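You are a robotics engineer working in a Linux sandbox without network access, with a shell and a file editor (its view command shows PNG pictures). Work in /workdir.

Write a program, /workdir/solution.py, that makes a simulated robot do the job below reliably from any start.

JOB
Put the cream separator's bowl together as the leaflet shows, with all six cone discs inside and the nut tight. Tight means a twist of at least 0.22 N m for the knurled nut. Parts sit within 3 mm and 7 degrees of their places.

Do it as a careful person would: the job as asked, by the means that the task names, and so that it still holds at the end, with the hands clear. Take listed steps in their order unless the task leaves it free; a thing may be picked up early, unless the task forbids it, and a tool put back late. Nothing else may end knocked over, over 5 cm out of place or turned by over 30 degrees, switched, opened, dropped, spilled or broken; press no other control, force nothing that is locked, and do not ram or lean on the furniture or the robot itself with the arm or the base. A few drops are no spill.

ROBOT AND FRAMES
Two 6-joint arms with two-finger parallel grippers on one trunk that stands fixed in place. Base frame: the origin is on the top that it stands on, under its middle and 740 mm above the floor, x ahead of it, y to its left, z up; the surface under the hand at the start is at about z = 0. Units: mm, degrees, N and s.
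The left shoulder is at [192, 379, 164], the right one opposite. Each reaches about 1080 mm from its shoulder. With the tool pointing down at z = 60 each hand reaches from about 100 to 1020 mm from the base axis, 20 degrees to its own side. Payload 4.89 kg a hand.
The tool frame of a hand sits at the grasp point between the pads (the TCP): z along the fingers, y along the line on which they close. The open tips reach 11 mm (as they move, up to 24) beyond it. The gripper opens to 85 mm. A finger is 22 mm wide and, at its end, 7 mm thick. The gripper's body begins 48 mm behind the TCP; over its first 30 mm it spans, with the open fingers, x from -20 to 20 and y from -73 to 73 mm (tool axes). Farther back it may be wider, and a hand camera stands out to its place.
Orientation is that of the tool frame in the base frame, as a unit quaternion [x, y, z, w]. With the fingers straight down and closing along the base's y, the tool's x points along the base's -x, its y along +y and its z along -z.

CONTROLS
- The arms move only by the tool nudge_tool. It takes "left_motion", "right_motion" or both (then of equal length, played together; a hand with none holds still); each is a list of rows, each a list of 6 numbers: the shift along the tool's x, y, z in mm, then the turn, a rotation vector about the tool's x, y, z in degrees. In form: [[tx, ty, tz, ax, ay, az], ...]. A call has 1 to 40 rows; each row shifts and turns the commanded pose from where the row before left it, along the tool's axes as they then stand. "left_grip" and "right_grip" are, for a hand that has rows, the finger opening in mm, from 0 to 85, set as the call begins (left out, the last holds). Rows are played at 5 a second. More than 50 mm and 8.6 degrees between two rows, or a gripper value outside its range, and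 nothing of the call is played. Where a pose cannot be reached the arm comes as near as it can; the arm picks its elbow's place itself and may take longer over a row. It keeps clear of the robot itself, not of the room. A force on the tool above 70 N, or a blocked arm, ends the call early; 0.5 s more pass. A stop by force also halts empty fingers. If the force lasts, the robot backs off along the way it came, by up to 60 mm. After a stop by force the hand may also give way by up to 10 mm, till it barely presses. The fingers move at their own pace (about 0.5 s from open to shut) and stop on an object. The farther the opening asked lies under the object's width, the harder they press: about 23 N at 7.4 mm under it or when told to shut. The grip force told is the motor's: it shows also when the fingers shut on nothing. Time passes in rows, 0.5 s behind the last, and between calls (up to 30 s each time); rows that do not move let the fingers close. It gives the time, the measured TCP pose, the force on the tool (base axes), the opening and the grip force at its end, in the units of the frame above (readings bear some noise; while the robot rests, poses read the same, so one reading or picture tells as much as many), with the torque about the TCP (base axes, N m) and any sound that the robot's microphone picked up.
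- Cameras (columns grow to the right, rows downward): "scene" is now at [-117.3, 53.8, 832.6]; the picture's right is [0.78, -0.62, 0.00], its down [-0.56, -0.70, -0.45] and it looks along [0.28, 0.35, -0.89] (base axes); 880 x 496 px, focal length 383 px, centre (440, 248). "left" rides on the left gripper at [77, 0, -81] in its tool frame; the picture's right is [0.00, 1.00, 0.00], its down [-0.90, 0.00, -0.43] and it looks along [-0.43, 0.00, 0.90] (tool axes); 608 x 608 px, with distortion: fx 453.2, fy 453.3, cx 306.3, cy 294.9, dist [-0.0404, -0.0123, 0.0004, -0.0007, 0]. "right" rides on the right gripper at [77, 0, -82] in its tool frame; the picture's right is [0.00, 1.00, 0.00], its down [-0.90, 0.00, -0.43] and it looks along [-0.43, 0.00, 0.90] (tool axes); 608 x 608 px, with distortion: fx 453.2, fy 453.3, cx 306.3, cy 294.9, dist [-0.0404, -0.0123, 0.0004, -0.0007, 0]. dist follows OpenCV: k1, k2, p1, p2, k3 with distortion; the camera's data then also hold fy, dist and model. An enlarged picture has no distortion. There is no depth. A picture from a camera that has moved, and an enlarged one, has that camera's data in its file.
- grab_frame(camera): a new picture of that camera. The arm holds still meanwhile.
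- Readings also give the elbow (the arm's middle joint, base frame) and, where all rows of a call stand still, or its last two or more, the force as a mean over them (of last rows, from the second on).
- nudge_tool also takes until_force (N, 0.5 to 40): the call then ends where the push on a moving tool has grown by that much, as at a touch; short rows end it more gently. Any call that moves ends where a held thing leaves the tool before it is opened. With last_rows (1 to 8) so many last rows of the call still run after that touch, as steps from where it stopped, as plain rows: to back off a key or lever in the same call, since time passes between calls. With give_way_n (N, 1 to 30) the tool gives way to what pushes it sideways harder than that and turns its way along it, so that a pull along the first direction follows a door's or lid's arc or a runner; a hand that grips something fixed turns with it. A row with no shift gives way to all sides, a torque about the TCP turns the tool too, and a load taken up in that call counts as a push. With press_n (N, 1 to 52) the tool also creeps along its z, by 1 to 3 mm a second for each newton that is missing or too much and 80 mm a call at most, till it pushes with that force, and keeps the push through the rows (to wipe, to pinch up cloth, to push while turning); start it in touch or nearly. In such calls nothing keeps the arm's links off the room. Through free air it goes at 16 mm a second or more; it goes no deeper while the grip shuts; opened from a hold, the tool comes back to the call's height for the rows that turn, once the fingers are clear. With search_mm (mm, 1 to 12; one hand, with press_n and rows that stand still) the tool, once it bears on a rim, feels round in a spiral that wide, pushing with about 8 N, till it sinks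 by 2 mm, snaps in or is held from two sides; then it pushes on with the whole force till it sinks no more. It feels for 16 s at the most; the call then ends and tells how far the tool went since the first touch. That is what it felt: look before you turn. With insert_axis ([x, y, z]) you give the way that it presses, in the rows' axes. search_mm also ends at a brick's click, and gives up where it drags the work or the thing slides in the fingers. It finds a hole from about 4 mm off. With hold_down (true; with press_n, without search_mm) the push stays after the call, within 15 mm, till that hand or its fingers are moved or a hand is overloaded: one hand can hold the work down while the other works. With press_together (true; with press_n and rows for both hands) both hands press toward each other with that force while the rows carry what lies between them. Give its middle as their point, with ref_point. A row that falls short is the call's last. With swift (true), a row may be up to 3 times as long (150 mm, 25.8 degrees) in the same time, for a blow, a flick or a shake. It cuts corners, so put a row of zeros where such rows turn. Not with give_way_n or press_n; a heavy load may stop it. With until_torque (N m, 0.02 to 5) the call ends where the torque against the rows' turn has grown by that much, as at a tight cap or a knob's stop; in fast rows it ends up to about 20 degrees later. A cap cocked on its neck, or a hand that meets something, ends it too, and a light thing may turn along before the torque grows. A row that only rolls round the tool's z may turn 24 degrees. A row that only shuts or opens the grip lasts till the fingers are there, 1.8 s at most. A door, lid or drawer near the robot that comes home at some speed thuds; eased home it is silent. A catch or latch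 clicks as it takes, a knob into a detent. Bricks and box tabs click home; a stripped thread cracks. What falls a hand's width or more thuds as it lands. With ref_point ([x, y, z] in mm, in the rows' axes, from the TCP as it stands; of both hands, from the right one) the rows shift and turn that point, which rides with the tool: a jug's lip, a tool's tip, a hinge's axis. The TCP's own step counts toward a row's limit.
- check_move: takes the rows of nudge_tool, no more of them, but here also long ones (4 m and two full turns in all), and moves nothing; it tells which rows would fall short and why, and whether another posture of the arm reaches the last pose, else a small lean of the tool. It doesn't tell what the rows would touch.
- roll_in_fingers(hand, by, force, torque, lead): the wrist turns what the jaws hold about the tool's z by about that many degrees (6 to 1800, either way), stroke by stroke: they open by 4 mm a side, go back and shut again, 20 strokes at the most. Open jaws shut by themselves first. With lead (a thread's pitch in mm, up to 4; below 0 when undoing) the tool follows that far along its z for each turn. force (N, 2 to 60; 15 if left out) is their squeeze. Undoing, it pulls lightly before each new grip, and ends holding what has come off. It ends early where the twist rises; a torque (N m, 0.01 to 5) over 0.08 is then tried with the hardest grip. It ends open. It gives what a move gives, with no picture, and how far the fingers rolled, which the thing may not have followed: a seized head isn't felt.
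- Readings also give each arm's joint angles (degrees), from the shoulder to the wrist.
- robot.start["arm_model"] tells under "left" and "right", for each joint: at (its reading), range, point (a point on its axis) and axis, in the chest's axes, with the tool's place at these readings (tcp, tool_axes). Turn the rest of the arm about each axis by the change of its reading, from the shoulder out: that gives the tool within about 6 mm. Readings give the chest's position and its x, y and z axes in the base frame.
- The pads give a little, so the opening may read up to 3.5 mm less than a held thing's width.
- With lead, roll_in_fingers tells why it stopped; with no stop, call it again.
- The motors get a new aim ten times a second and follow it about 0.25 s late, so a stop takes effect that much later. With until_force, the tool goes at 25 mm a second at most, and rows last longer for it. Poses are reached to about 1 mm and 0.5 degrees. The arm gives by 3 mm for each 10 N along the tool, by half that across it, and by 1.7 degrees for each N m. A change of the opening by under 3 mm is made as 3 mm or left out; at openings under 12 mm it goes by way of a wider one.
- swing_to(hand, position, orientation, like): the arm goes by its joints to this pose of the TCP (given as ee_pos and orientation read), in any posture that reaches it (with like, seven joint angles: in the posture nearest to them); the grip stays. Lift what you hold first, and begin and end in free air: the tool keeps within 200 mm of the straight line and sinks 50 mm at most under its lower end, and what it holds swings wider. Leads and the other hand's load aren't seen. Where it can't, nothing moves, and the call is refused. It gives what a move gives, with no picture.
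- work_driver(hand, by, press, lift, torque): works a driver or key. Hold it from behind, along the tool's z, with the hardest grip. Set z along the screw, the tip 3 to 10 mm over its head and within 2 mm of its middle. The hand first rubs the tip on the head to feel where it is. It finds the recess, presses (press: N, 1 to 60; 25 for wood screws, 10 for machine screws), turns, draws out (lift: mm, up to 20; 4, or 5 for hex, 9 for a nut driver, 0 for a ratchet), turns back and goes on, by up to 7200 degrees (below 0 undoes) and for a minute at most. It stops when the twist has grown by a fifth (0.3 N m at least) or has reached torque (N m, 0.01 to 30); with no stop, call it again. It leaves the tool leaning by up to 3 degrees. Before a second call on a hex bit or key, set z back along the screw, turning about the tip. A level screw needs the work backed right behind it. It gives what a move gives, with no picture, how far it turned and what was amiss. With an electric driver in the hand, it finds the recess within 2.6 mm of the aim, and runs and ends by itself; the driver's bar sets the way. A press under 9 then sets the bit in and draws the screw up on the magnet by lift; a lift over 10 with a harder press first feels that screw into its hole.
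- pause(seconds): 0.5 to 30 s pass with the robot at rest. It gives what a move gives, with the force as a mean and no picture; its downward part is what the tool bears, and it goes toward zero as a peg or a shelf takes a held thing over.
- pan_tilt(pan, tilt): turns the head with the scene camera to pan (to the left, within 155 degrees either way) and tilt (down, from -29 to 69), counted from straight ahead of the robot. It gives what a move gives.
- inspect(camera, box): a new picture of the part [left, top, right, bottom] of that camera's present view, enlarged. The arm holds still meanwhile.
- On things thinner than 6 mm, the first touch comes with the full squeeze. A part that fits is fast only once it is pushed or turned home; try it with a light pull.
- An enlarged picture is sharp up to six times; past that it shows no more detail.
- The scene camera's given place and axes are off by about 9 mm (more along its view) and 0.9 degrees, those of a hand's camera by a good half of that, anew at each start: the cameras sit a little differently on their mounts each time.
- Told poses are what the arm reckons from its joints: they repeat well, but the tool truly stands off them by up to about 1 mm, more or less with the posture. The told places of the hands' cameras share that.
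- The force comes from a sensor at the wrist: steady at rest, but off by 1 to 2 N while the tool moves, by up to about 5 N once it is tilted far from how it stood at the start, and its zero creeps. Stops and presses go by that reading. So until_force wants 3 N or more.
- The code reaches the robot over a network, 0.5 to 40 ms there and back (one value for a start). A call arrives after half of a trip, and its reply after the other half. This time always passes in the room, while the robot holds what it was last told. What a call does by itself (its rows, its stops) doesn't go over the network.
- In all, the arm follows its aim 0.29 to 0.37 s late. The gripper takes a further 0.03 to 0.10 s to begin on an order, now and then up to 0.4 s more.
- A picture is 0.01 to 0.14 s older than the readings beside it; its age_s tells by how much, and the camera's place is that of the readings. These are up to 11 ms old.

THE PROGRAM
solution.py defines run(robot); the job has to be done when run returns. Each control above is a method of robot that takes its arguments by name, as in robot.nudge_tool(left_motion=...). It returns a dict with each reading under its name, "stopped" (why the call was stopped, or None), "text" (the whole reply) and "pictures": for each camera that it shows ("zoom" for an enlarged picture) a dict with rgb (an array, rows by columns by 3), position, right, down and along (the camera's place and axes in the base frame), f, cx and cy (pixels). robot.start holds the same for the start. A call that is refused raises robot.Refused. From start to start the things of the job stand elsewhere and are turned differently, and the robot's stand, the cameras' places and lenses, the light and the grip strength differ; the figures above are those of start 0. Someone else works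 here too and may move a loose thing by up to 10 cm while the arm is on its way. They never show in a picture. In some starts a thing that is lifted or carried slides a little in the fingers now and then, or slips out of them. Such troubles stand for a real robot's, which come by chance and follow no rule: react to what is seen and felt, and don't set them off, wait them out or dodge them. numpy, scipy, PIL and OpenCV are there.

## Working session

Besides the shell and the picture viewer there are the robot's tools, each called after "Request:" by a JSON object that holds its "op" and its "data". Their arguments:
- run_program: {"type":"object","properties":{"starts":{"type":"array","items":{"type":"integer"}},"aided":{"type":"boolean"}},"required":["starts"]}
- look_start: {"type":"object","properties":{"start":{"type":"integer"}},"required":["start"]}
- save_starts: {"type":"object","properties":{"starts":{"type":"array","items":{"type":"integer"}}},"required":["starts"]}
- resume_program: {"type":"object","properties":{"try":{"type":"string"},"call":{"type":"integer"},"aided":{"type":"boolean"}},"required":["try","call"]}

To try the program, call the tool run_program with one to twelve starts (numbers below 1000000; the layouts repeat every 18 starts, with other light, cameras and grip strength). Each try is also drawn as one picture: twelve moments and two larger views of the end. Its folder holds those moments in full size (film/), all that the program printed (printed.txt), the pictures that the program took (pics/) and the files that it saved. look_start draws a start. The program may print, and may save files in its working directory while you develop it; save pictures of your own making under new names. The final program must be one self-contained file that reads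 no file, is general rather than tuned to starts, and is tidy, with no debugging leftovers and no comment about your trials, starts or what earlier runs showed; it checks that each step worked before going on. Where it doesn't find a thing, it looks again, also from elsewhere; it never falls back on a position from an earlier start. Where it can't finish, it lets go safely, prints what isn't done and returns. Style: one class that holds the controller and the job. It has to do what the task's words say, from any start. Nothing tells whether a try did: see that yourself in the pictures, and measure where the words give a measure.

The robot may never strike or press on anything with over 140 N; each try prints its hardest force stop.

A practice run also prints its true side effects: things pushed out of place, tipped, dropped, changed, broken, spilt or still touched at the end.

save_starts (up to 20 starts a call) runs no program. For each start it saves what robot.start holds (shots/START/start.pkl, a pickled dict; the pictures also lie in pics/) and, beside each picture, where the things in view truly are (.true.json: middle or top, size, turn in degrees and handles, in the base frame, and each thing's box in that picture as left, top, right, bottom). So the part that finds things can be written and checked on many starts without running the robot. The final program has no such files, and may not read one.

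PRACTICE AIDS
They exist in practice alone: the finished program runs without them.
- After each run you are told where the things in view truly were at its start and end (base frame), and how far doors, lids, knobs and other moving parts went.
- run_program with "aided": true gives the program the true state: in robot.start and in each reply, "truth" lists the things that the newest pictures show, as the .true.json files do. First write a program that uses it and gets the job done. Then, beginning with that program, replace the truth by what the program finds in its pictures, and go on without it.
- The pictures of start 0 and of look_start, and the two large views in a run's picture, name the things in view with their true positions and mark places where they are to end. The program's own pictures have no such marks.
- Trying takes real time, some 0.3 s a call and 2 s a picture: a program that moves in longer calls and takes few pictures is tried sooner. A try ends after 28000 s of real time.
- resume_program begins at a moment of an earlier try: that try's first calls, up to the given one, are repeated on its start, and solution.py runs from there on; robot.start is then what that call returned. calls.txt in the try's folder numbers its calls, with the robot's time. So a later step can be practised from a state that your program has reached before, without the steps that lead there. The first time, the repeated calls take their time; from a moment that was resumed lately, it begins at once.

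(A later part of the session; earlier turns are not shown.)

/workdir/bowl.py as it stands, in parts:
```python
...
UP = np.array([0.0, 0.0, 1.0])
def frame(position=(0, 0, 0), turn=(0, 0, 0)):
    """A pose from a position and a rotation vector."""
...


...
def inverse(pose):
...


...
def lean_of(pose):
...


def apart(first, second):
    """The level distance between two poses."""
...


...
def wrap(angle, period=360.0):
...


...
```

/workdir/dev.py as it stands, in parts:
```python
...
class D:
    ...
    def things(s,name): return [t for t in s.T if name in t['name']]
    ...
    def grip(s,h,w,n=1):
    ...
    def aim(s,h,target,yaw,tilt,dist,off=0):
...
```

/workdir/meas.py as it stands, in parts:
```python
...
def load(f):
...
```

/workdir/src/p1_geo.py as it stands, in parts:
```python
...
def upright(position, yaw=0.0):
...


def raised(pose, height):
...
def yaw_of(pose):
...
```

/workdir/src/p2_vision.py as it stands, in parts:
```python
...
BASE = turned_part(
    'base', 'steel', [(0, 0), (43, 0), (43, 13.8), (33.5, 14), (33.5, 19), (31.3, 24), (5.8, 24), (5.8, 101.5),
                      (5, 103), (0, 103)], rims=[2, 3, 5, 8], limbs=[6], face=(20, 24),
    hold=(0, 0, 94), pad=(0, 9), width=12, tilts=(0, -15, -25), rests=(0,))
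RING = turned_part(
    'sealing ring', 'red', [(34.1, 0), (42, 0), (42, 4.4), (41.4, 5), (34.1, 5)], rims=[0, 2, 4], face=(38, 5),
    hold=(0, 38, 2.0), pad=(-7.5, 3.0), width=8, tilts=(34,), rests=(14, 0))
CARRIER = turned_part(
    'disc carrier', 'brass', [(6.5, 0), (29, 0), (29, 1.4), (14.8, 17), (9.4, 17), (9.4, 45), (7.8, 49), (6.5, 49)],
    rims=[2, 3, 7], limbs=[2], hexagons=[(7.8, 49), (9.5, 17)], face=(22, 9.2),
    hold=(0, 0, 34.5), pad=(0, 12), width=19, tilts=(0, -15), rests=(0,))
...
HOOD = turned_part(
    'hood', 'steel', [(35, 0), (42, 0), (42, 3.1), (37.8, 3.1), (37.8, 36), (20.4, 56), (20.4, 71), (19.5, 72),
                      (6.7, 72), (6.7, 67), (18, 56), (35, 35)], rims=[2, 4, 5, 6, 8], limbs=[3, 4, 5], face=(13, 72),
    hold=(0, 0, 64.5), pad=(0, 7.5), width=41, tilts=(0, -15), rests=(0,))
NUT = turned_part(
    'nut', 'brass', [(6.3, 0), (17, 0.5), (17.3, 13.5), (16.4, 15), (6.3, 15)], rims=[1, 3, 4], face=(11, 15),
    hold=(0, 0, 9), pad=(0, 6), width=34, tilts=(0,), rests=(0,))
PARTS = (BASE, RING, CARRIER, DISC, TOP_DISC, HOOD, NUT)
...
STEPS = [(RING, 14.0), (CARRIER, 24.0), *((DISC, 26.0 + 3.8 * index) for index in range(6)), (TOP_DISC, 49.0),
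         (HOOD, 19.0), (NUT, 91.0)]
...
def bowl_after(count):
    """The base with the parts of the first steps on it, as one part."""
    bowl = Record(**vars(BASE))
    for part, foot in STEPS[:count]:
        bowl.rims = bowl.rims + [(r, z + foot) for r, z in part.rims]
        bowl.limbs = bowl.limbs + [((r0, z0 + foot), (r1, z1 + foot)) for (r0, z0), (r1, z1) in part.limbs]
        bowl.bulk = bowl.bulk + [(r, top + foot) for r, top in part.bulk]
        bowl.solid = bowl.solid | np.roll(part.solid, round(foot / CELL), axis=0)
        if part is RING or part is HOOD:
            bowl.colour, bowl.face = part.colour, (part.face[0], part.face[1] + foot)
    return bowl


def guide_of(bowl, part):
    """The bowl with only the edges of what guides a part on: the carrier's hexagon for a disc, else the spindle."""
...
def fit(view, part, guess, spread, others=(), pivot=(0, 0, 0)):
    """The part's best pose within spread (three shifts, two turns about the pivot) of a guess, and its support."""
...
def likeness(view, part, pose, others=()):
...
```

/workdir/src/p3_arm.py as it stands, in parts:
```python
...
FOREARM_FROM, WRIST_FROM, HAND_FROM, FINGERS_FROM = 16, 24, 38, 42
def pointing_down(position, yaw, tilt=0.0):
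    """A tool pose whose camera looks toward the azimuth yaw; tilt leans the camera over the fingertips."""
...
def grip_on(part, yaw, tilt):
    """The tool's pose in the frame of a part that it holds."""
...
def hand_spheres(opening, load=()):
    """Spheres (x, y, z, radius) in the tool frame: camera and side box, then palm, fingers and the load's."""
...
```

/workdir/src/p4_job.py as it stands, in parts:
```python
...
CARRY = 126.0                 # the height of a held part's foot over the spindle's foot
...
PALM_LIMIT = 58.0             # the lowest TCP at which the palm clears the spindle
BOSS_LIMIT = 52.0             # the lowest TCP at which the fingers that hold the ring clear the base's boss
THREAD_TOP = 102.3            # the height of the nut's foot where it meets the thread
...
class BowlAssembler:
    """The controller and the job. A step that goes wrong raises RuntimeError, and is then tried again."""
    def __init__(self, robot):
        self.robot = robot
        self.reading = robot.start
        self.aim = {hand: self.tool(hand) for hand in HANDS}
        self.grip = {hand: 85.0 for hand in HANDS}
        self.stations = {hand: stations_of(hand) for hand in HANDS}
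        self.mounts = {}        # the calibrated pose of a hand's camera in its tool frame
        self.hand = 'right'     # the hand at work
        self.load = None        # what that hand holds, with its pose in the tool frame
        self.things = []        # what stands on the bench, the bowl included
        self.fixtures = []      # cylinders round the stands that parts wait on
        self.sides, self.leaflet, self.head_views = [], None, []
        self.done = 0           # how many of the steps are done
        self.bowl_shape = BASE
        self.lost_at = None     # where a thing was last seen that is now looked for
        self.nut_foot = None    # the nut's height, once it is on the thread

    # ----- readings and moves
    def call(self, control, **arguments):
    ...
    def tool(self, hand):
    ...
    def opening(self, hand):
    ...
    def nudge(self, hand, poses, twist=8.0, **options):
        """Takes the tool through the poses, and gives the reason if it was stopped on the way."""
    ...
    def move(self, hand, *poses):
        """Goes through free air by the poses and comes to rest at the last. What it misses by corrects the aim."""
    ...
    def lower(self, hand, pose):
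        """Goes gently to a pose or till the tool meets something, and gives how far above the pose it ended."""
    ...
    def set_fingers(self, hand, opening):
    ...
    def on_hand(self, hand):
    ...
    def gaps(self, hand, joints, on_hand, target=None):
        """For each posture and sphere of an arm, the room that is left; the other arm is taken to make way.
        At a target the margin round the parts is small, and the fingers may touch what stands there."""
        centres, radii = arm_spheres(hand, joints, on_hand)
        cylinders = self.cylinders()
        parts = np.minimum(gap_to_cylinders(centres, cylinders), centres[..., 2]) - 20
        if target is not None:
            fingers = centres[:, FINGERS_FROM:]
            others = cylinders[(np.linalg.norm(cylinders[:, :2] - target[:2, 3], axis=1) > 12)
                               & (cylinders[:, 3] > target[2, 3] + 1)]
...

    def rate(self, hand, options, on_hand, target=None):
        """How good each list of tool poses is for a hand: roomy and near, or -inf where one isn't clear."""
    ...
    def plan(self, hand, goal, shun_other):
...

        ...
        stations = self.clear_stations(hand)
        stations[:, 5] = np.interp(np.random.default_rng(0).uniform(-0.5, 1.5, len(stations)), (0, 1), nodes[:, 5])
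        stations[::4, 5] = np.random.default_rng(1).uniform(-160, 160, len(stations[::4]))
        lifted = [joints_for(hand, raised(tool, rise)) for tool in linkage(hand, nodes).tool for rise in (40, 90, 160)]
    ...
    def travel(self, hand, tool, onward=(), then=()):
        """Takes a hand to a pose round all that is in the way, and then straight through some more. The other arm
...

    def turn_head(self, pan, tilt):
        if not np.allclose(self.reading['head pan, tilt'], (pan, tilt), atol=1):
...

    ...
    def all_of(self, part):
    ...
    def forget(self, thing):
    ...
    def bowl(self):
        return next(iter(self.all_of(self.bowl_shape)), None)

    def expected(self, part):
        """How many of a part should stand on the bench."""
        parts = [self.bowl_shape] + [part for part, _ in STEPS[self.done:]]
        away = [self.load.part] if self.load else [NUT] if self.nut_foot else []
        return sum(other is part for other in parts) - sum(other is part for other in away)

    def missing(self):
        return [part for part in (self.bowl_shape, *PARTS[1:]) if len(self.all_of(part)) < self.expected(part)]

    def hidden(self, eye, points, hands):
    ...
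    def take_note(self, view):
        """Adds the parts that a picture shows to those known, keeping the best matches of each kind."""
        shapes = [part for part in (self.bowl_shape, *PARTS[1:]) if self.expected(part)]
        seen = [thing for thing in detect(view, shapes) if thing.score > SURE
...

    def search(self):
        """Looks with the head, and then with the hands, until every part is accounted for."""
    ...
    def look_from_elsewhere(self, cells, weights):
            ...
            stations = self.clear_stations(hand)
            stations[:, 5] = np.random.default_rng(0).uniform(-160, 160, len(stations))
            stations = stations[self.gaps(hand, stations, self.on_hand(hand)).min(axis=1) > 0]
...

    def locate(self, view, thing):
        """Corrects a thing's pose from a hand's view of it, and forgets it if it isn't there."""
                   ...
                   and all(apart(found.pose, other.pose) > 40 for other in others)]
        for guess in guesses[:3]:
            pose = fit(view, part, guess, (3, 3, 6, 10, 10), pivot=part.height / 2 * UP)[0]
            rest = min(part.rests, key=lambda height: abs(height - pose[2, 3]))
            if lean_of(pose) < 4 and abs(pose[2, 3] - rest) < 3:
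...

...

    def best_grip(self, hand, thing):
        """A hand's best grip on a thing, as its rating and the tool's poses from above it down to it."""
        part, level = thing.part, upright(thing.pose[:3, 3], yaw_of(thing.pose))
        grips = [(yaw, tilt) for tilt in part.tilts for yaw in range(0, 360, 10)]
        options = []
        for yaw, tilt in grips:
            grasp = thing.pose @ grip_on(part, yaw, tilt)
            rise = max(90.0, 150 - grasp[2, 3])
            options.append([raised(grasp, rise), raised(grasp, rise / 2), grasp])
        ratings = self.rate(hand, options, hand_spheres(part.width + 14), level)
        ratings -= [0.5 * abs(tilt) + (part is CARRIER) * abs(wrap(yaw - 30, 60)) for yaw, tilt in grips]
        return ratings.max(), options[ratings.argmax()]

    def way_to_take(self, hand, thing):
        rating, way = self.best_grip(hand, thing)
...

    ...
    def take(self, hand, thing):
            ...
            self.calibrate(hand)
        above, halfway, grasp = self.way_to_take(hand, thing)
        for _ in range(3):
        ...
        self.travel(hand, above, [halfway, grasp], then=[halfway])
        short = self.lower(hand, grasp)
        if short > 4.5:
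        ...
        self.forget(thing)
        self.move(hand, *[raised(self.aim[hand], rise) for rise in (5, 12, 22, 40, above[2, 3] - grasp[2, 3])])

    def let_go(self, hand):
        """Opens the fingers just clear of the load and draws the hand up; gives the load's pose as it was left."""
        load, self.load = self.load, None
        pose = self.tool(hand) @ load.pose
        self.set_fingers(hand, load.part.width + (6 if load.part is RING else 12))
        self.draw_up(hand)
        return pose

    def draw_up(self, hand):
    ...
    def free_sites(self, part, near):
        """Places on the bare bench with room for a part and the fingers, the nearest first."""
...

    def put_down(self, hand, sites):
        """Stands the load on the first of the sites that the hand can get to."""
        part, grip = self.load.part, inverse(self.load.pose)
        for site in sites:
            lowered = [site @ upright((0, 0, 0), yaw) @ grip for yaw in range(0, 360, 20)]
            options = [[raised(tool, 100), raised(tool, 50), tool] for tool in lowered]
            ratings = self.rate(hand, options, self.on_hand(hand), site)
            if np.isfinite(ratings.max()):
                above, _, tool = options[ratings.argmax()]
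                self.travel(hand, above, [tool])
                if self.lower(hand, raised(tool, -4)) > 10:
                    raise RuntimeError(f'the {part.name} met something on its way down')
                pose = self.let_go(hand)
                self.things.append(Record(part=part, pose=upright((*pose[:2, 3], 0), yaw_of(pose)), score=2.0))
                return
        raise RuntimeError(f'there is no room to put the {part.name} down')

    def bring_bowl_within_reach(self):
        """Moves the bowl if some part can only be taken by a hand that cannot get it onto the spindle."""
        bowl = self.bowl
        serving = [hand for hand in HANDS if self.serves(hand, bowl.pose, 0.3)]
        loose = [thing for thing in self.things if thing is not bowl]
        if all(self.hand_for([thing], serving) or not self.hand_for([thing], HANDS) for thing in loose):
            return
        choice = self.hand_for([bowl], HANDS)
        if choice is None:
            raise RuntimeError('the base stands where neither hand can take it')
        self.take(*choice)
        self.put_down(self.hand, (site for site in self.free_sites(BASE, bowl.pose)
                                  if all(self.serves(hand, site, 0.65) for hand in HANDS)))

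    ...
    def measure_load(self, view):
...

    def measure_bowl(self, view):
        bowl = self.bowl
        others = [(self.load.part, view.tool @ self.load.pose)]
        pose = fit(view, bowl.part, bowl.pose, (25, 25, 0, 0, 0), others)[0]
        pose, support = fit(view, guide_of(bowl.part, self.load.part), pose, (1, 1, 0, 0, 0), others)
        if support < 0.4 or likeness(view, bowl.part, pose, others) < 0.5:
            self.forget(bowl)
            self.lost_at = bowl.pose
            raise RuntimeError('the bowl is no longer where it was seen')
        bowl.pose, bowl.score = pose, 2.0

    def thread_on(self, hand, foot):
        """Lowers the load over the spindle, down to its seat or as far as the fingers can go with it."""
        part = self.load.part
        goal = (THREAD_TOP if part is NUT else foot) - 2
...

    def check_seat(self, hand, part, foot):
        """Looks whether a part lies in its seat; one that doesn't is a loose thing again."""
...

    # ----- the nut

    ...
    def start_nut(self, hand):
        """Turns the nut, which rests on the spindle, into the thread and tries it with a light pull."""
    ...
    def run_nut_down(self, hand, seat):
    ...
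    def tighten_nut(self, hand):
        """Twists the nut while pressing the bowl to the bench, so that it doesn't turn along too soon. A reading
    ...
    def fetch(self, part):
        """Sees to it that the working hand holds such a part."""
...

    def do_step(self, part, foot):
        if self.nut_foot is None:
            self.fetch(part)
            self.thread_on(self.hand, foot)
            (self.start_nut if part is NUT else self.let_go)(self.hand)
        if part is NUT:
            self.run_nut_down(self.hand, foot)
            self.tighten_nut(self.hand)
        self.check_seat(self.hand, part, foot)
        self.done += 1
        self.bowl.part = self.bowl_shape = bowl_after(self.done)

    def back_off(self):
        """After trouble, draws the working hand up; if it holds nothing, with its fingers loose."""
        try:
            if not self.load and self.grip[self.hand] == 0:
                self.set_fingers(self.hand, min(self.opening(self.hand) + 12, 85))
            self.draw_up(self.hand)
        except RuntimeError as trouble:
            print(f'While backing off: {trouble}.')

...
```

View /workdir/runs/022_start22/film.png

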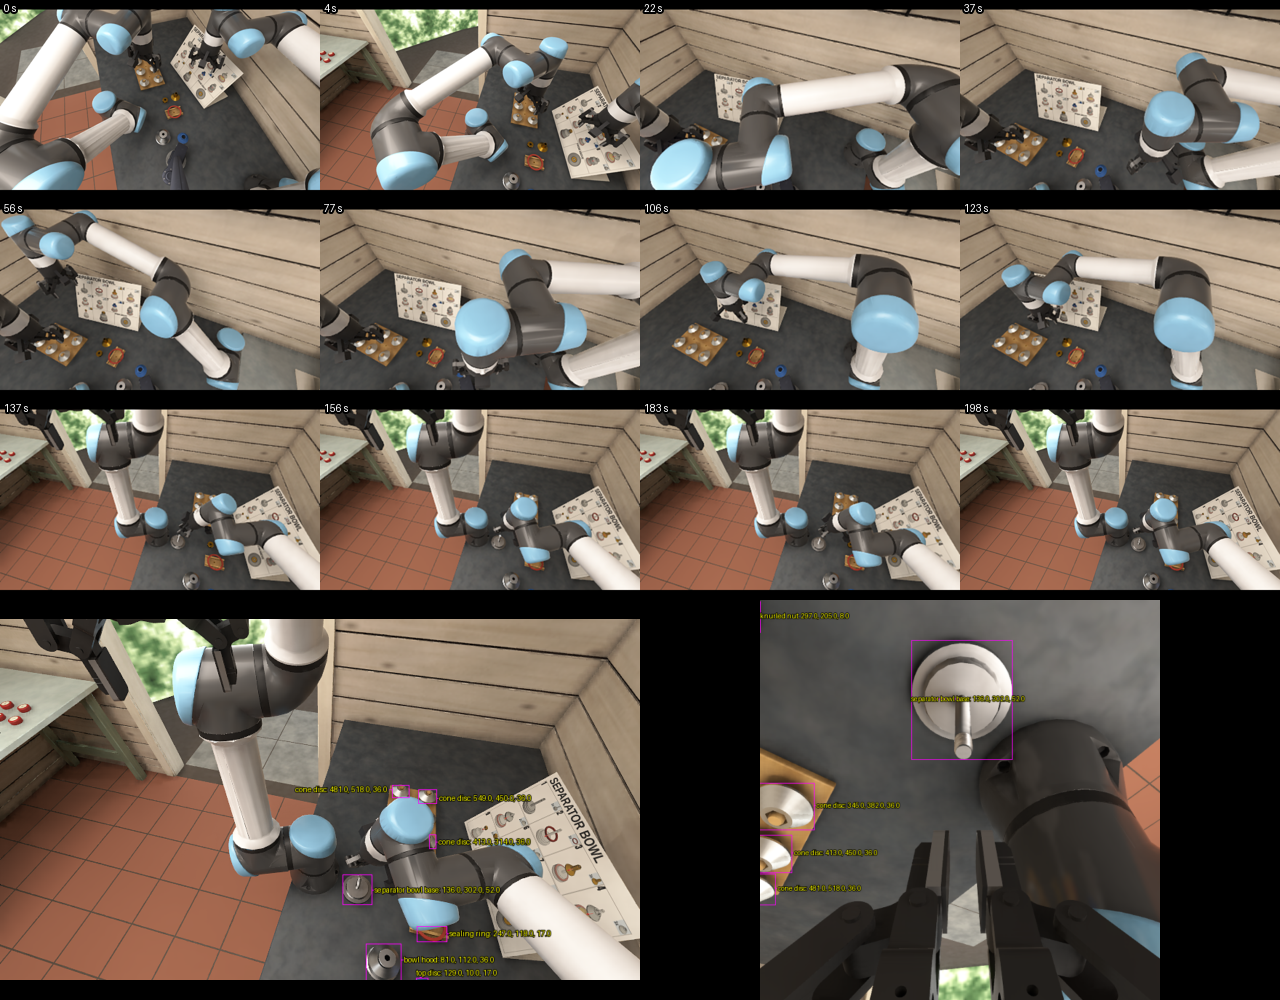

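```bash
cd /workdir && cat > exp.py <<'EOF'
np.set_printoptions(precision=1,suppress=True,linewidth=200)
def run(robot):
    s=BowlAssembler(robot);h='right';s.grip[h]=26.
    base=upright((140.2,316.4,0))
    t=s.tool(h);yaw=yaw_of(t)+180
    def rep(tag):
        r=s.reading;print(tag,r['right_ee_pos'],r['right_force'],r['right_gripper_width'],r['right_grip_force'])
    for z,back,tilt in ((94,9,-25),(75,12,-25),(60,12,-25)):
        BASE.hold=(0,0,z);BASE.pad=(0,back)
        g=base@grip_on(BASE,yaw,tilt)
        s.move(h,raised(g,20));print('short',s.lower(h,g));rep(f'--- {z} at')
        s.set_fingers(h,0);rep('shut')
        a=s.aim[h]
        for up in (1,2,3,4,6,10):
            st=s.nudge(h,[raised(a,up)]*3);rep(f'up {up} {st}')
        s.call('pause',seconds=3);rep('pause')
        s.lower(h,raised(a,-1));rep('down')
        s.set_fingers(h,26)
EOF
cat src/p1_geo.py src/p2_vision.py src/p2b_room.py src/p3_arm.py src/p4_job.py exp.py > solution.py
```

```text
(no output)
```

Request:
{"op": "resume_program", "data": {"try": "022_start22", "call": 56, "aided": true}}

```text
start 22: the program ran to its end; ended at 201 s after 36 calls; force stops 0; side effects: none; picture: runs/023_start22/film.png
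truly, at the start (base frame, mm): separator bowl base middle [140.0, 316.0, 52.0], turned 85.0 degrees; cone disc middle [345.0, 382.0, 36.0], turned -135.0 degrees; cone disc middle [413.0, 450.0, 36.0], turned -124.0 degrees; cone disc middle [481.0, 518.0, 36.0], turned -113.0 degrees; cone disc middle [413.0, 314.0, 36.0], turned -102.0 degrees; cone disc middle [481.0, 382.0, 36.0], turned -91.0 degrees; cone disc middle [549.0, 450.0, 36.0], turned -80.0 degrees; disc carrier middle [352.0, 157.0, 25.0], turned -45.0 degrees; top disc middle [129.0, 10.0, 17.0], turned 152.0 degrees; sealing ring middle [247.0, 118.0, 17.0], turned -133.0 degrees; bowl hood middle [81.0, 112.0, 36.0], turned 111.0 degrees; knurled nut middle [297.0, 205.0, 8.0], turned 75.0 degrees; leaflet middle [554.0, 81.0, 133.0], turned -125.0 degrees
truly, at the end (base frame, mm): separator bowl base middle [140.0, 317.0, 52.0], turned 85.0 degrees; cone disc middle [345.0, 382.0, 36.0], turned -135.0 degrees; cone disc middle [413.0, 450.0, 36.0], turned -124.0 degrees; cone disc middle [481.0, 518.0, 36.0], turned -113.0 degrees; cone disc middle [413.0, 314.0, 36.0], turned -102.0 degrees; cone disc middle [481.0, 382.0, 36.0], turned -91.0 degrees; cone disc middle [549.0, 450.0, 36.0], turned -80.0 degrees; disc carrier middle [352.0, 157.0, 25.0], turned -45.0 degrees; top disc middle [129.0, 10.0, 17.0], turned 152.0 degrees; sealing ring middle [247.0, 118.0, 17.0], turned -133.0 degrees; bowl hood middle [81.0, 112.0, 36.0], turned 111.0 degrees; knurled nut middle [297.0, 205.0, 8.0], turned 75.0 degrees
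short 0.20702608754704954
--- 94 at [144.7, 311.5, 108.7] [0.6, -0.5, 1.2] 25.8 0.1
shut [144.6, 311.4, 108.6] [-0.2, -1.3, 1.0] 11.2 41.6
up 1 None [144.3, 311.5, 108.6] [0.4, -0.4, -2.3] 11.2 41.7
up 2 None [144.7, 311.3, 110.0] [0.3, -0.7, -2.3] 11.2 41.9
up 3 None [144.6, 311.7, 110.9] [0.2, -0.5, -5.6] 11.2 41.6
up 4 None [144.6, 311.7, 110.9] [0.1, -0.6, -5.7] 11.2 41.7
up 6 None [144.4, 311.9, 113.2] [0.3, -0.6, -5.6] 11.2 41.6
up 10 None [144.6, 311.6, 117.7] [0.3, -0.2, -5.6] 11.2 41.5
pause [144.6, 311.6, 117.7] [0.4, -0.4, -5.2] 11.2 42.0
down [144.7, 311.2, 108.6] [-0.1, 0.0, -4.1] 11.2 41.8
short -0.07405055134300653
--- 75 at [143.8, 311.9, 86.7] [0.4, -0.4, 1.1] 25.8 0.0
shut [143.8, 311.9, 86.7] [0.6, -0.5, 0.7] 11.2 41.3
up 1 None [143.5, 311.9, 86.8] [0.5, -0.7, -2.8] 11.2 41.5
up 2 None [143.2, 312.0, 87.7] [0.3, -0.9, -2.7] 11.2 41.7
up 3 None [143.2, 312.4, 89.1] [0.4, -0.6, -5.6] 11.2 41.2
up 4 None [143.8, 312.0, 90.3] [0.3, -0.4, -5.8] 11.2 42.0
up 6 None [143.4, 312.2, 91.6] [0.2, -0.2, -5.4] 11.2 41.8
up 10 None [143.3, 312.3, 95.6] [0.3, -1.0, -6.0] 11.2 41.7
pause [143.3, 312.3, 95.6] [0.4, -0.5, -5.8] 11.2 41.8
down [143.7, 312.3, 86.7] [0.5, -0.6, -4.1] 11.2 41.6
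short -0.2740505513430094
--- 60 at [143.9, 312.1, 71.5] [0.2, -1.4, 0.7] 25.8 0.0
shut [144.0, 312.1, 71.7] [0.5, -1.0, 2.0] 11.2 41.7
up 1 None [143.7, 312.1, 71.7] [0.4, -0.8, -1.7] 11.2 42.0
up 2 None [143.2, 312.5, 73.0] [0.3, -1.0, -2.6] 11.2 41.6
up 3 None [144.0, 312.1, 74.1] [0.4, -0.9, -5.7] 11.2 42.1
up 4 None [143.7, 312.3, 74.2] [0.3, -0.9, -5.6] 11.2 41.1
up 6 None [143.5, 312.4, 76.6] [0.4, -0.6, -5.6] 11.2 41.2
up 10 None [143.4, 312.7, 81.0] [0.3, -0.3, -5.0] 11.2 42.1
pause [143.4, 312.7, 81.0] [0.4, -0.8, -5.6] 11.2 42.3
down [143.7, 312.5, 71.6] [0.5, -0.7, -5.1] 11.2 41.9
```

```bash
cd /workdir && cat > exp.py <<'EOF'
np.set_printoptions(precision=1,suppress=True,linewidth=200)
def run(robot):
    s=BowlAssembler(robot);h='right';s.grip[h]=26.
    base=upright((140.2,316.4,0))
    t=s.tool(h);yaw=yaw_of(t)+180
    def rep(tag):
        r=s.reading;print(tag,r['right_ee_pos'],r['right_force'],r['right_gripper_width'],r['right_grip_force'])
    def where():
        r=s.call('inspect',camera='scene',box=[300,100,700,450]);b=[t for t in r['truth'] if 'base' in t['name']]
        print('   base',b and (b[0]['centre'],b[0]['tilt']));return b[0]['centre'] if b else None
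    s.turn_head(60,52)
    for z,back,tilt,rises in ((60,12,-25,(5,12,22,40,60)),(60,12,-25,(5,12,22,40,90)),(75,12,-25,(5,12,22,40,90)),(94,9,-25,(2,4,8,14,22,30,40,50,60,70,80,90)),(94,9,-25,(5,12,22,40,90))):
        BASE.hold=(0,0,z);BASE.pad=(0,back)
        g=base@grip_on(BASE,yaw,tilt)
        s.move(h,raised(g,20));s.lower(h,g)
        s.set_fingers(h,0)
        a=s.aim[h]
        st=s.nudge(h,[raised(a,up) for up in (*rises,rises[-1])]);rep(f'{z} {rises} {st}')
        where()
        if s.opening(h)>5: print('   short',s.lower(h,raised(a,-1)))
        s.set_fingers(h,26)
        c=where()
        if c: base=upright((c[0],c[1],0))
EOF
cat src/p1_geo.py src/p2_vision.py src/p2b_room.py src/p3_arm.py src/p4_job.py exp.py > solution.py
```

```text
(no output)
```

Request:
{"op": "resume_program", "data": {"try": "022_start22", "call": 56, "aided": true}}

```text
start 22: the program ran to its end; ended at 202 s after 40 calls; force stops 0; side effects: none; picture: runs/024_start22/film.png
truly, at the start (base frame, mm): separator bowl base middle [140.0, 316.0, 52.0], turned 85.0 degrees; cone disc middle [345.0, 382.0, 36.0], turned -135.0 degrees; cone disc middle [413.0, 450.0, 36.0], turned -124.0 degrees; cone disc middle [481.0, 518.0, 36.0], turned -113.0 degrees; cone disc middle [413.0, 314.0, 36.0], turned -102.0 degrees; cone disc middle [481.0, 382.0, 36.0], turned -91.0 degrees; cone disc middle [549.0, 450.0, 36.0], turned -80.0 degrees; disc carrier middle [352.0, 157.0, 25.0], turned -45.0 degrees; top disc middle [129.0, 10.0, 17.0], turned 152.0 degrees; sealing ring middle [247.0, 118.0, 17.0], turned -133.0 degrees; bowl hood middle [81.0, 112.0, 36.0], turned 111.0 degrees; knurled nut middle [297.0, 205.0, 8.0], turned 75.0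 degrees; leaflet middle [554.0, 81.0, 133.0], turned -125.0 degrees
truly, at the end (base frame, mm): separator bowl base middle [149.0, 308.0, 52.0], turned 85.0 degrees; cone disc middle [345.0, 382.0, 36.0], turned -135.0 degrees; cone disc middle [413.0, 450.0, 36.0], turned -124.0 degrees; cone disc middle [481.0, 518.0, 36.0], turned -113.0 degrees; cone disc middle [413.0, 314.0, 36.0], turned -102.0 degrees; cone disc middle [481.0, 382.0, 36.0], turned -91.0 degrees; cone disc middle [549.0, 450.0, 36.0], turned -80.0 degrees; top disc middle [129.0, 10.0, 17.0], turned 152.0 degrees; sealing ring middle [247.0, 118.0, 17.0], turned -133.0 degrees; bowl hood middle [81.0, 112.0, 36.0], turned 111.0 degrees; knurled nut middle [297.0, 205.0, 8.0], turned 75.0 degrees
60 (5, 12, 22, 40, 60) None [143.8, 312.1, 132.2] [0.4, -1.1, -6.0] 11.2 41.8
   base ([140.0, 317.0, 110.0], 17)
   short 11.925949448656993
   base ([148.0, 307.0, 52.0], 0)
60 (5, 12, 22, 40, 90) None [151.3, 302.6, 161.8] [0.6, -0.3, -6.0] 11.2 42.4
   base ([147.0, 308.0, 141.0], 1)
   short 1.4259494486569935
   base ([148.0, 308.0, 52.0], 0)
75 (5, 12, 22, 40, 90) None [151.1, 303.7, 177.3] [0.4, -0.7, -5.8] 11.2 41.9
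   base ([148.0, 308.0, 141.0], 0)
   short 1.5259494486569878
   base ([148.0, 308.0, 52.0], 0)
94 (2, 4, 8, 14, 22, 30, 40, 50, 60, 70, 80, 90) None [152.8, 301.9, 198.8] [0.2, -1.0, -5.8] 11.2 42.0
   base ([149.0, 307.0, 142.0], 0)
   short 0.8070260875470439
   base ([148.0, 308.0, 52.0], 0)
94 (5, 12, 22, 40, 90) None [152.9, 302.3, 198.3] [0.1, -1.0, -5.9] 11.2 41.8
   base ([149.0, 307.0, 141.0], 1)
   short 1.8070260875470439
   base ([149.0, 308.0, 52.0], 0)
```

```bash
cd /workdir && grep -B1 "^SEAT" runs/021_start28/log.txt | cut -c1-330 | grep -v "^--"; grep "^LOAD" runs/021_start28/log.txt | cut -c1-200; ls runs/017_* | head -20; ls; python3 -c "
import pickle
d=pickle.load(open('runs/017_start108/data.pkl','rb'));print(d.keys());print(d['start'].keys())"
```

```text
      fit sealing ring [271.8  19.3  15.8] lean 4.3 sup 0.86 like 0.94
SEAT [('sealing ring', [273.0, 20.0, 17.0], 14.0, 0)]
      fit disc carrier [273.1  19.6  23.4] lean 0.0 sup 0.90 like 0.83
SEAT [('disc carrier', [273.0, 20.0, 49.0], 24.0, 0)]
      fit cone disc [273.   18.5  27.3] lean 0.7 sup 0.87 like 0.86
SEAT [('cone disc', [273.0, 19.0, 35.0], 26.0, 0)]
      fit cone disc [272.3  18.6  30.4] lean 0.3 sup 0.89 like 0.86
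SEAT [('cone disc', [273.0, 19.0, 35.0], 26.0, 0), ('cone disc', [273.0, 19.0, 39.0], 30.0, 0)]
      fit cone disc [272.2  19.4  33.8] lean 0.1 sup 0.91 like 0.81
SEAT [('cone disc', [273.0, 19.0, 35.0], 26.0, 0), ('cone disc', [273.0, 19.0, 43.0], 34.0, 0), ('cone disc', [273.0, 19.0, 39.0], 30.0, 0)]
      fit cone disc [272.1  19.2  38. ] lean 0.3 sup 0.91 like 0.75
SEAT [('cone disc', [273.0, 19.0, 35.0], 26.0, 0), ('cone disc', [273.0, 19.0, 43.0], 34.0, 0), ('cone disc', [272.0, 19.0, 39.0], 30.0, 0), ('cone disc', [273.0, 19.0, 47.0], 38.0, 0)]
      fit cone disc [273.2  18.5  41.9] lean 0.2 sup 0.87 like 0.77
SEAT [('cone disc', [273.0, 19.0, 35.0], 26.0, 0), ('cone disc', [273.0, 19.0, 43.0], 34.0, 0), ('cone disc', [273.0, 19.0, 39.0], 30.0, 0), ('cone disc', [273.0, 19.0, 47.0], 38.0, 0), ('cone disc', [274.0, 19.0, 51.0], 42.0, 0)]
      fit cone disc [272.9  18.8  45.8] lean 0.2 sup 0.93 like 0.76
SEAT [('cone disc', [273.0, 19.0, 35.0], 26.0, 0), ('cone disc', [273.0, 19.0, 43.0], 33.0, 0), ('cone disc', [273.0, 19.0, 55.0], 45.0, 0), ('cone disc', [273.0, 19.0, 39.0], 29.0, 0), ('cone disc', [273.0, 19.0, 47.0], 37.0, 0), ('cone disc', [274.0, 19.0, 51.0], 41.0, 0)]
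      fit top disc [272.7  18.8  50.1] lean 0.3 sup 0.81 like 0.86
SEAT [('top disc', [273.0, 19.0, 66.0], 49.0, 0)]
      fit hood [273.2  19.7  19.4] lean 0.1 sup 0.84 like 0.90
SEAT [('bowl hood', [274.0, 20.0, 55.0], 19.0, 0)]
LOAD moved [-2.9  2.2 -0.2] [ 0.5  0.5 -0.1] sealing ring [213.5  35.1 125.6] lean 0.7 yaw 14.9 | err [-0.4  0.1 -0.9] tilt 0 
LOAD moved [-0.6 -0.3  0.2] [-0.1  0.2  0.4] disc carrier [222.3 -10.4 126. ] lean 0.3 yaw 60.2 | err [-0.6 -0.3  0.5] tilt 0 dyaw 0.2
LOAD moved [-1.1 -0.2  0. ] [0.1 0.8 0.1] cone disc [235.9  63.  125.8] lean 0.6 yaw -119.8 | err [-0.2 -0.1  0.4] tilt 1 dyaw 0.2
LOAD moved [-0.5 -0.1 -0.3] [-0.   0.2 -0. ] cone disc [280.7  76.3 126. ] lean 0.2 yaw -58.4 | err [-0.3  0.3 -0.4] tilt 0 dyaw -0.4
LOAD moved [ 0.1  0.1 -0.3] [-0.1 -0.1 -0.1] cone disc [286.8  74.5 125.5] lean 0.4 yaw 5.1 | err [-0.2 -0.5  0. ] tilt 0 dyaw 0.1
LOAD moved [ 0.5 -0.2 -0.2] [-0.3 -0.3  1.1] cone disc [309.   63.7 125.6] lean 0.3 yaw 3.5 | err [-0.  -0.3  0.1] tilt 0 dyaw 0.5
LOAD moved [ 0.4 -0.8 -0.4] [-0.4  0.   1.8] cone disc [292.5  73.2 125.3] lean 0.5 yaw 63.5 | err [-0.6  0.2 -0.2] tilt 1 dyaw -0.5
LOAD moved [ 0.2  0.5 -0.7] [ 0.1 -0.2 -0.2] cone disc [290.6  73.7 126.2] lean 0.6 yaw -57.5 | err [-0.5 -0.2 -0.2] tilt 1 dyaw 0.5
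LOAD moved [-0.3 -0.1  0.5] [ 0.  0. -0.] top disc [232.2  59.7 125.9] lean 0.2 yaw 44.6 | err [-0.8 -0.3  0.4] tilt 0 
LOAD moved [-0.   0.1  0.5] [ 0.2  0.1 -0. ] hood [314.7 -18.5 126.2] lean 0.4 yaw -122.1 | err [-0.4  0.3  0.2] tilt 0 
LOAD moved [-0.6 -2.  -1.1] [-1.3 -0.3  0. ] nut [215.9   3.3 124.7] lean 1.4 yaw -83.6 | err [-2.  -0.6 -1.8] tilt 0 
runs/017_start108:
calls.txt
data.pkl
film
film.png
pics
printed.txt
solution.py

runs/017_start109:
calls.txt
data.pkl
film
film.png
pics
printed.txt
solution.py

runs/017_start110:
calls.txt
__pycache__
bowl.py
build.sh
calib.pkl
debug.py
dev.py
exp.py
exp1.py
geo.py
kin.py
lib.py
meas.py
mont.py
off.py
pics
res.pkl
runs
shots
solution.py
src
start0
t1.py
t10.py
t11.py
t12.py
t13.py
t14.py
t15.py
t2.py
t3.py
t4.py
t5.py
t6.py
t7.py
t8.py
t9.py
views.pkl
vis.py
dict_keys(['start', 'wide', 'tiles'])
dict_keys(['stopped', 'text', 'time_s', 'left_ee_pos', 'left_orientation', 'left_force', 'left_wrist_torque', 'left_gripper_width', 'left_grip_force', 'left_joint angles', 'left_elbow', 'right_ee_pos', 'right_orientation', 'right_force', 'right_wrist_torque', 'right_gripper_width', 'right_grip_force', 'right_joint angles', 'right_elbow', 'chest position', 'chest axes', 'head pan, tilt', 'truth', 'arm_model'])
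```

```bash
cd /workdir && mkdir -p old && mv t[0-9]*.py exp1.py old/ && cp -r src old/src_022 && python3 - <<'EOF'
import re
p='src/p2_vision.py';s=open(p).read()
def rep(a,b,cnt=1):
    global s
    assert s.count(a)>=1,a
    s=s.replace(a,b) if cnt==0 else s.replace(a,b,cnt)
rep("hold=(0, 0, 94), pad=(0, 9), width=12","hold=(0, 0, 60), pad=(0, 12), width=12")
rep("pad=(-7.5, 3.0), width=8, tilts=(34,)","pad=(-7.8, 3.2), width=8, tilts=(45,)")
rep("""        if part is RING or part is HOOD:
            bowl.colour, bowl.face = part.colour, (part.face[0], part.face[1] + foot)
    return bowl
""","""        bowl.hold = (0, 0, np.clip(foot + part.height + 14, bowl.hold[2], 100))
        if part is RING or part is HOOD:
            bowl.colour, bowl.face = part.colour, (part.face[0], part.face[1] + foot)
    return bowl


BOWLS = [bowl_after(count) for count in range(len(STEPS) + 1)]
""")
open(p,'w').write(s)

p='src/p4_job.py';s=open(p).read()
rep("BOSS_LIMIT = 52.0 ","BOSS_LIMIT = 51.0 ")
rep("""        self.done = 0           # how many of the steps are done
        self.bowl_shape = BASE
        self.lost_at = None     # where a thing was last seen that is now looked for
        self.nut_foot = None    # the nut's height, once it is on the thread
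""","""        self.placed = 0         # how many parts have been put on the base
        self.done = 0           # how many of them have been checked in their seats
        self.lost_at = None     # where a thing was last seen that is now looked for
        self.nut_foot = None    # the nut's height on the thread
        self.random = np.random.default_rng(0)
""")
rep("""        if target is not None:
            fingers = centres[:, FINGERS_FROM:]
""","""        if target is None:
            parts[:, FINGERS_FROM:] = np.minimum(parts[:, FINGERS_FROM:], centres[:, FINGERS_FROM:, 2] - 108)
        else:
            fingers = centres[:, FINGERS_FROM:]
""")
rep("""        At a target the margin round the parts is small, and the fingers may touch what stands there.\"\"\"""",
"""        On their way the fingers keep above all parts. At a target the margin round the parts is small, and the
        fingers may touch what stands there.\"\"\"""")
rep("np.random.default_rng(0).uniform(-0.5","self.random.uniform(-0.5")
rep("np.random.default_rng(1).uniform(-160","self.random.uniform(-160")
rep("np.random.default_rng(0).uniform(-160","self.random.uniform(-160")
rep("""    def turn_head(self, pan, tilt):""","""    def look_at(self, hand, pose, turns=range(0, 360, 30)):
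        \"\"\"A hand's view from right above a place, with the tool turned by whichever of the turns suits best.\"\"\"
        place, yaw = pose[:3, 3], yaw_of(self.aim[hand]) + 180
        options = [[pointing_down(place, yaw + turn, tilt) @ frame(-max(190 - place[2], 135) * UP)]
                   for tilt in (0, -20) for turn in turns]
        ratings = self.rate(hand, options, self.on_hand(hand)) - np.repeat((0, 15), len(turns))
        if not np.isfinite(ratings.max()):
            raise RuntimeError(f'the {hand} hand has no room to look')
        self.travel(hand, *options[ratings.argmax()])
        return self.look(hand)

    def turn_head(self, pan, tilt):""")
rep("""        return next(iter(self.all_of(self.bowl_shape)), None)

    def expected(self, part):
        \"\"\"How many of a part should stand on the bench.\"\"\"
        parts = [self.bowl_shape] + [part for part, _ in STEPS[self.done:]]
        away = [self.load.part] if self.load else [NUT] if self.nut_foot else []
        return sum(other is part for other in parts) - sum(other is part for other in away)

    def missing(self):
        return [part for part in (self.bowl_shape, *PARTS[1:]) if len(self.all_of(part)) < self.expected(part)]
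""","""        return next(iter(self.all_of(BOWLS[self.placed])), None)

    def count_placed(self, count):
        self.bowl.part, self.placed = BOWLS[count], count

    def expected(self, part):
        \"\"\"How many of a part should stand on the bench.\"\"\"
        parts = [BOWLS[self.placed]] + [part for part, _ in STEPS[self.placed:]]
        return sum(other is part for other in parts) - bool(self.load and self.load.part is part)

    def missing(self):
        return [part for part in (BOWLS[self.placed], *PARTS[1:]) if len(self.all_of(part)) < self.expected(part)]
""")
rep("shapes = [part for part in (self.bowl_shape, *PARTS[1:])","shapes = [part for part in (BOWLS[self.placed], *PARTS[1:])")
rep("""        for guess in guesses[:3]:
            pose = fit(view, part, guess, (3, 3, 6, 10, 10), pivot=part.height / 2 * UP)[0]
""","""        for guess in guesses[:3] + [thing.pose]:
            pose = fit(view, part, guess, (3, 3, 6, 10, 10), pivot=part.height / 2 * UP)[0]
""")
# grips
a=s.index("    def best_grip(");b=s.index("    def way_to_take(")
s=s[:a]+'''    def best_grip(self, hand, thing):
        """A hand's best grip on a thing: its rating, and the tool's poses to look, over it, on it and lifted."""
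        part, level = thing.part, upright(thing.pose[:3, 3], yaw_of(thing.pose))
        grips = [(yaw, tilt) for tilt in part.tilts for yaw in range(0, 360, 10)]
        grasps = np.array([thing.pose @ grip_on(part, yaw, tilt) for yaw, tilt in grips])
        options = [[grasp @ frame(-max(100, (grasp[2, 3] - 150) / grasp[2, 2]) * UP),
                    raised(grasp, part.height - part.hold[2] + 35), grasp, raised(grasp, CARRY - level[2, 3])]
                   for grasp in grasps]
        ratings = self.rate(hand, options, hand_spheres(part.width + 14), level)
        ratings -= [0.5 * abs(tilt) + (part is CARRIER) * abs(wrap(yaw - 30, 60)) for yaw, tilt in grips]
        ratings += 3 * (part is RING) * (grasps[:, 2, 3] - grasps[:, 2, 3].max())
        return ratings.max(), options[ratings.argmax()]

'''+s[b:]
a=s.index("        above, halfway, grasp = self.way_to_take(hand, thing)");b=s.index("        short = self.lower(hand, grasp)")
s=s[:a]+'''        look, over, grasp, lifted = self.way_to_take(hand, thing)
        for _ in range(3):
            self.travel(hand, look, [over, grasp, lifted])
            self.locate(self.look(hand), thing)
            look, over, grasp, lifted = self.way_to_take(hand, thing)
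            if apart(self.tool(hand), look) < 40:
                break
        self.travel(hand, look, [over, grasp, lifted], then=[over])
'''+s[b:]
rep("for rise in (5, 12, 22, 40, above[2, 3] - grasp[2, 3])])","for rise in (5, 12, 22, 40)], lifted)")
a=s.index("    def put_down(");b=s.index("    def bring_bowl_within_reach(")
s=s[:a]+'''    def put_down(self, hand, sites):
        """Stands the load on the first of the sites that the hand can get to."""
        part = self.load.part

        def way_down(site):
            lowered = [site @ upright((0, 0, 0), yaw) @ inverse(self.load.pose) for yaw in range(0, 360, 20)]
            options = [[raised(tool, CARRY), raised(tool, 50), tool] for tool in lowered]
            ratings = self.rate(hand, options, self.on_hand(hand), site)
            return options[ratings.argmax()] if np.isfinite(ratings.max()) else None

        for site in sites:
            way = way_down(site)
            if way:
                self.travel(hand, way[0], way[1:])
                self.measure_load(self.look(hand))
                way = way_down(site)
            if way:
                self.travel(hand, way[0], way[1:])
                if self.lower(hand, raised(way[-1], -4)) > 12:
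                    raise RuntimeError(f'the {part.name} met something on its way down')
                pose = self.tool(hand) @ self.load.pose
                self.things.append(Record(part=part, pose=upright((*pose[:2, 3], 0), yaw_of(pose)), score=2.0))
                self.let_go(hand)
                return
        raise RuntimeError(f'there is no room to put the {part.name} down')

'''+s[b:]
rep('''        """Opens the fingers just clear of the load and draws the hand up; gives the load's pose as it was left."""
        load, self.load = self.load, None
        pose = self.tool(hand) @ load.pose
        self.set_fingers(hand, load.part.width + (6 if load.part is RING else 12))
        self.draw_up(hand)
        return pose
''','''        """Opens the fingers just clear of the load and draws the hand up."""
        part, self.load = self.load.part, None
        self.set_fingers(hand, part.width + (6 if part is RING else 12))
        self.draw_up(hand)
''')
rep("self.put_down(self.hand, (site for site in self.free_sites(BASE, bowl.pose)","self.put_down(self.hand, (site for site in self.free_sites(bowl.part, bowl.pose)")
a=s.index("    def measure_bowl(");b=s.index("    def thread_on(")
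s=s[:a]+'''    def measure_bowl(self, view):
        """Corrects the bowl's place, to the edges that guide a load on; forgets the bowl if it isn't there."""
        bowl = self.bowl
        others = [(self.load.part, view.tool @ self.load.pose)] if self.load else []
        pose, support = fit(view, bowl.part, bowl.pose, (25, 25, 0, 0, 0), others)
        if self.load:
            pose, support = fit(view, guide_of(bowl.part, self.load.part), pose, (1, 1, 0, 0, 0), others)
        if support < 0.4 or likeness(view, bowl.part, pose, others) < 0.5:
            self.forget(bowl)
            self.lost_at = bowl.pose
            raise RuntimeError('the bowl is no longer where it was seen')
        bowl.pose, bowl.score = pose, 2.0

'''+s[b:]
a=s.index("    def check_seat(");b=s.index("    # ----- the nut")
s=s[:a]+'''    def find_on_spindle(self, view, part, foot):
        """The pose of the part that was last put on, and how well it matches there."""
        pose = raised(self.bowl.pose, foot)
        others = [(BOWLS[self.placed - 1], self.bowl.pose)]
        fits = [fit(view, part, raised(pose, rise), spread, others, pivot=part.height / 2 * UP)[0]
                for rise, spread in ((0, (2, 2, 6, 6, 6)), (14, (5, 5, 16, 14, 14)))]
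        scores = [likeness(view, part, pose, others) for pose in fits]
        best = int(scores[1] > scores[0] + 0.05)
        return fits[best], scores[best]

    def check_seat(self, hand, part, foot):
        """Looks whether the last part lies in its seat, from other sides too before it is given up. One that hangs
        above its seat is then a loose thing again, and one that isn't there has to be looked for."""
        for turns in (range(0, 360, 30), range(60, 301, 30), range(60, 301, 30)):
            view = self.look_at(hand, raised(self.bowl.pose, foot), turns)
            pose, score = self.find_on_spindle(view, part, foot)
            offset = pose[:3, 3] - raised(self.bowl.pose, foot)[:3, 3]
            if score > 0.55 and np.abs(offset).max() < 2.5 and lean_of(pose) < 5:
                return
            self.measure_bowl(view)
        self.count_placed(self.placed - 1)
        self.lost_at = self.bowl.pose
        if score > 0.55 and offset[2] > 0:
            self.things.append(Record(part=part, pose=pose, score=2.0))
        raise RuntimeError(f'the {part.name} does not lie in its seat')

'''+s[b:]
a=s.index("    def do_step(");b=s.index("    def back_off(")
s=s[:a]+'''    def do_step(self, part, foot):
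        if self.placed == self.done:
            self.fetch(part)
            self.thread_on(self.hand, foot)
            if part is NUT:
                self.start_nut(self.hand)
            self.count_placed(self.done + 1)
            if part is not NUT:
                self.let_go(self.hand)
        else:
            self.search()
            self.measure_bowl(self.look_at(self.hand, raised(self.bowl.pose, foot)))
        if part is NUT:
            self.run_nut_down(self.hand, foot)
            self.tighten_nut(self.hand)
        self.check_seat(self.hand, part, foot)
        self.done += 1

'''+s[b:]
open(p,'w').write(s)
EOF
grep -n "bowl_shape\|self.done" src/p4_job.py
```

```text
32:        self.done = 0           # how many of them have been checked in their seats
751:        if self.placed == self.done:
756:            self.count_placed(self.done + 1)
766:        self.done += 1
780:        while self.done < len(STEPS) and troubles < 6:
782:                self.do_step(*STEPS[self.done])
785:                print(f'Step {self.done + 1}: {trouble}.')
788:        if self.done == len(STEPS):
791:        print('Not done:', ', '.join(part.name for part, _ in STEPS[self.done:]))
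```

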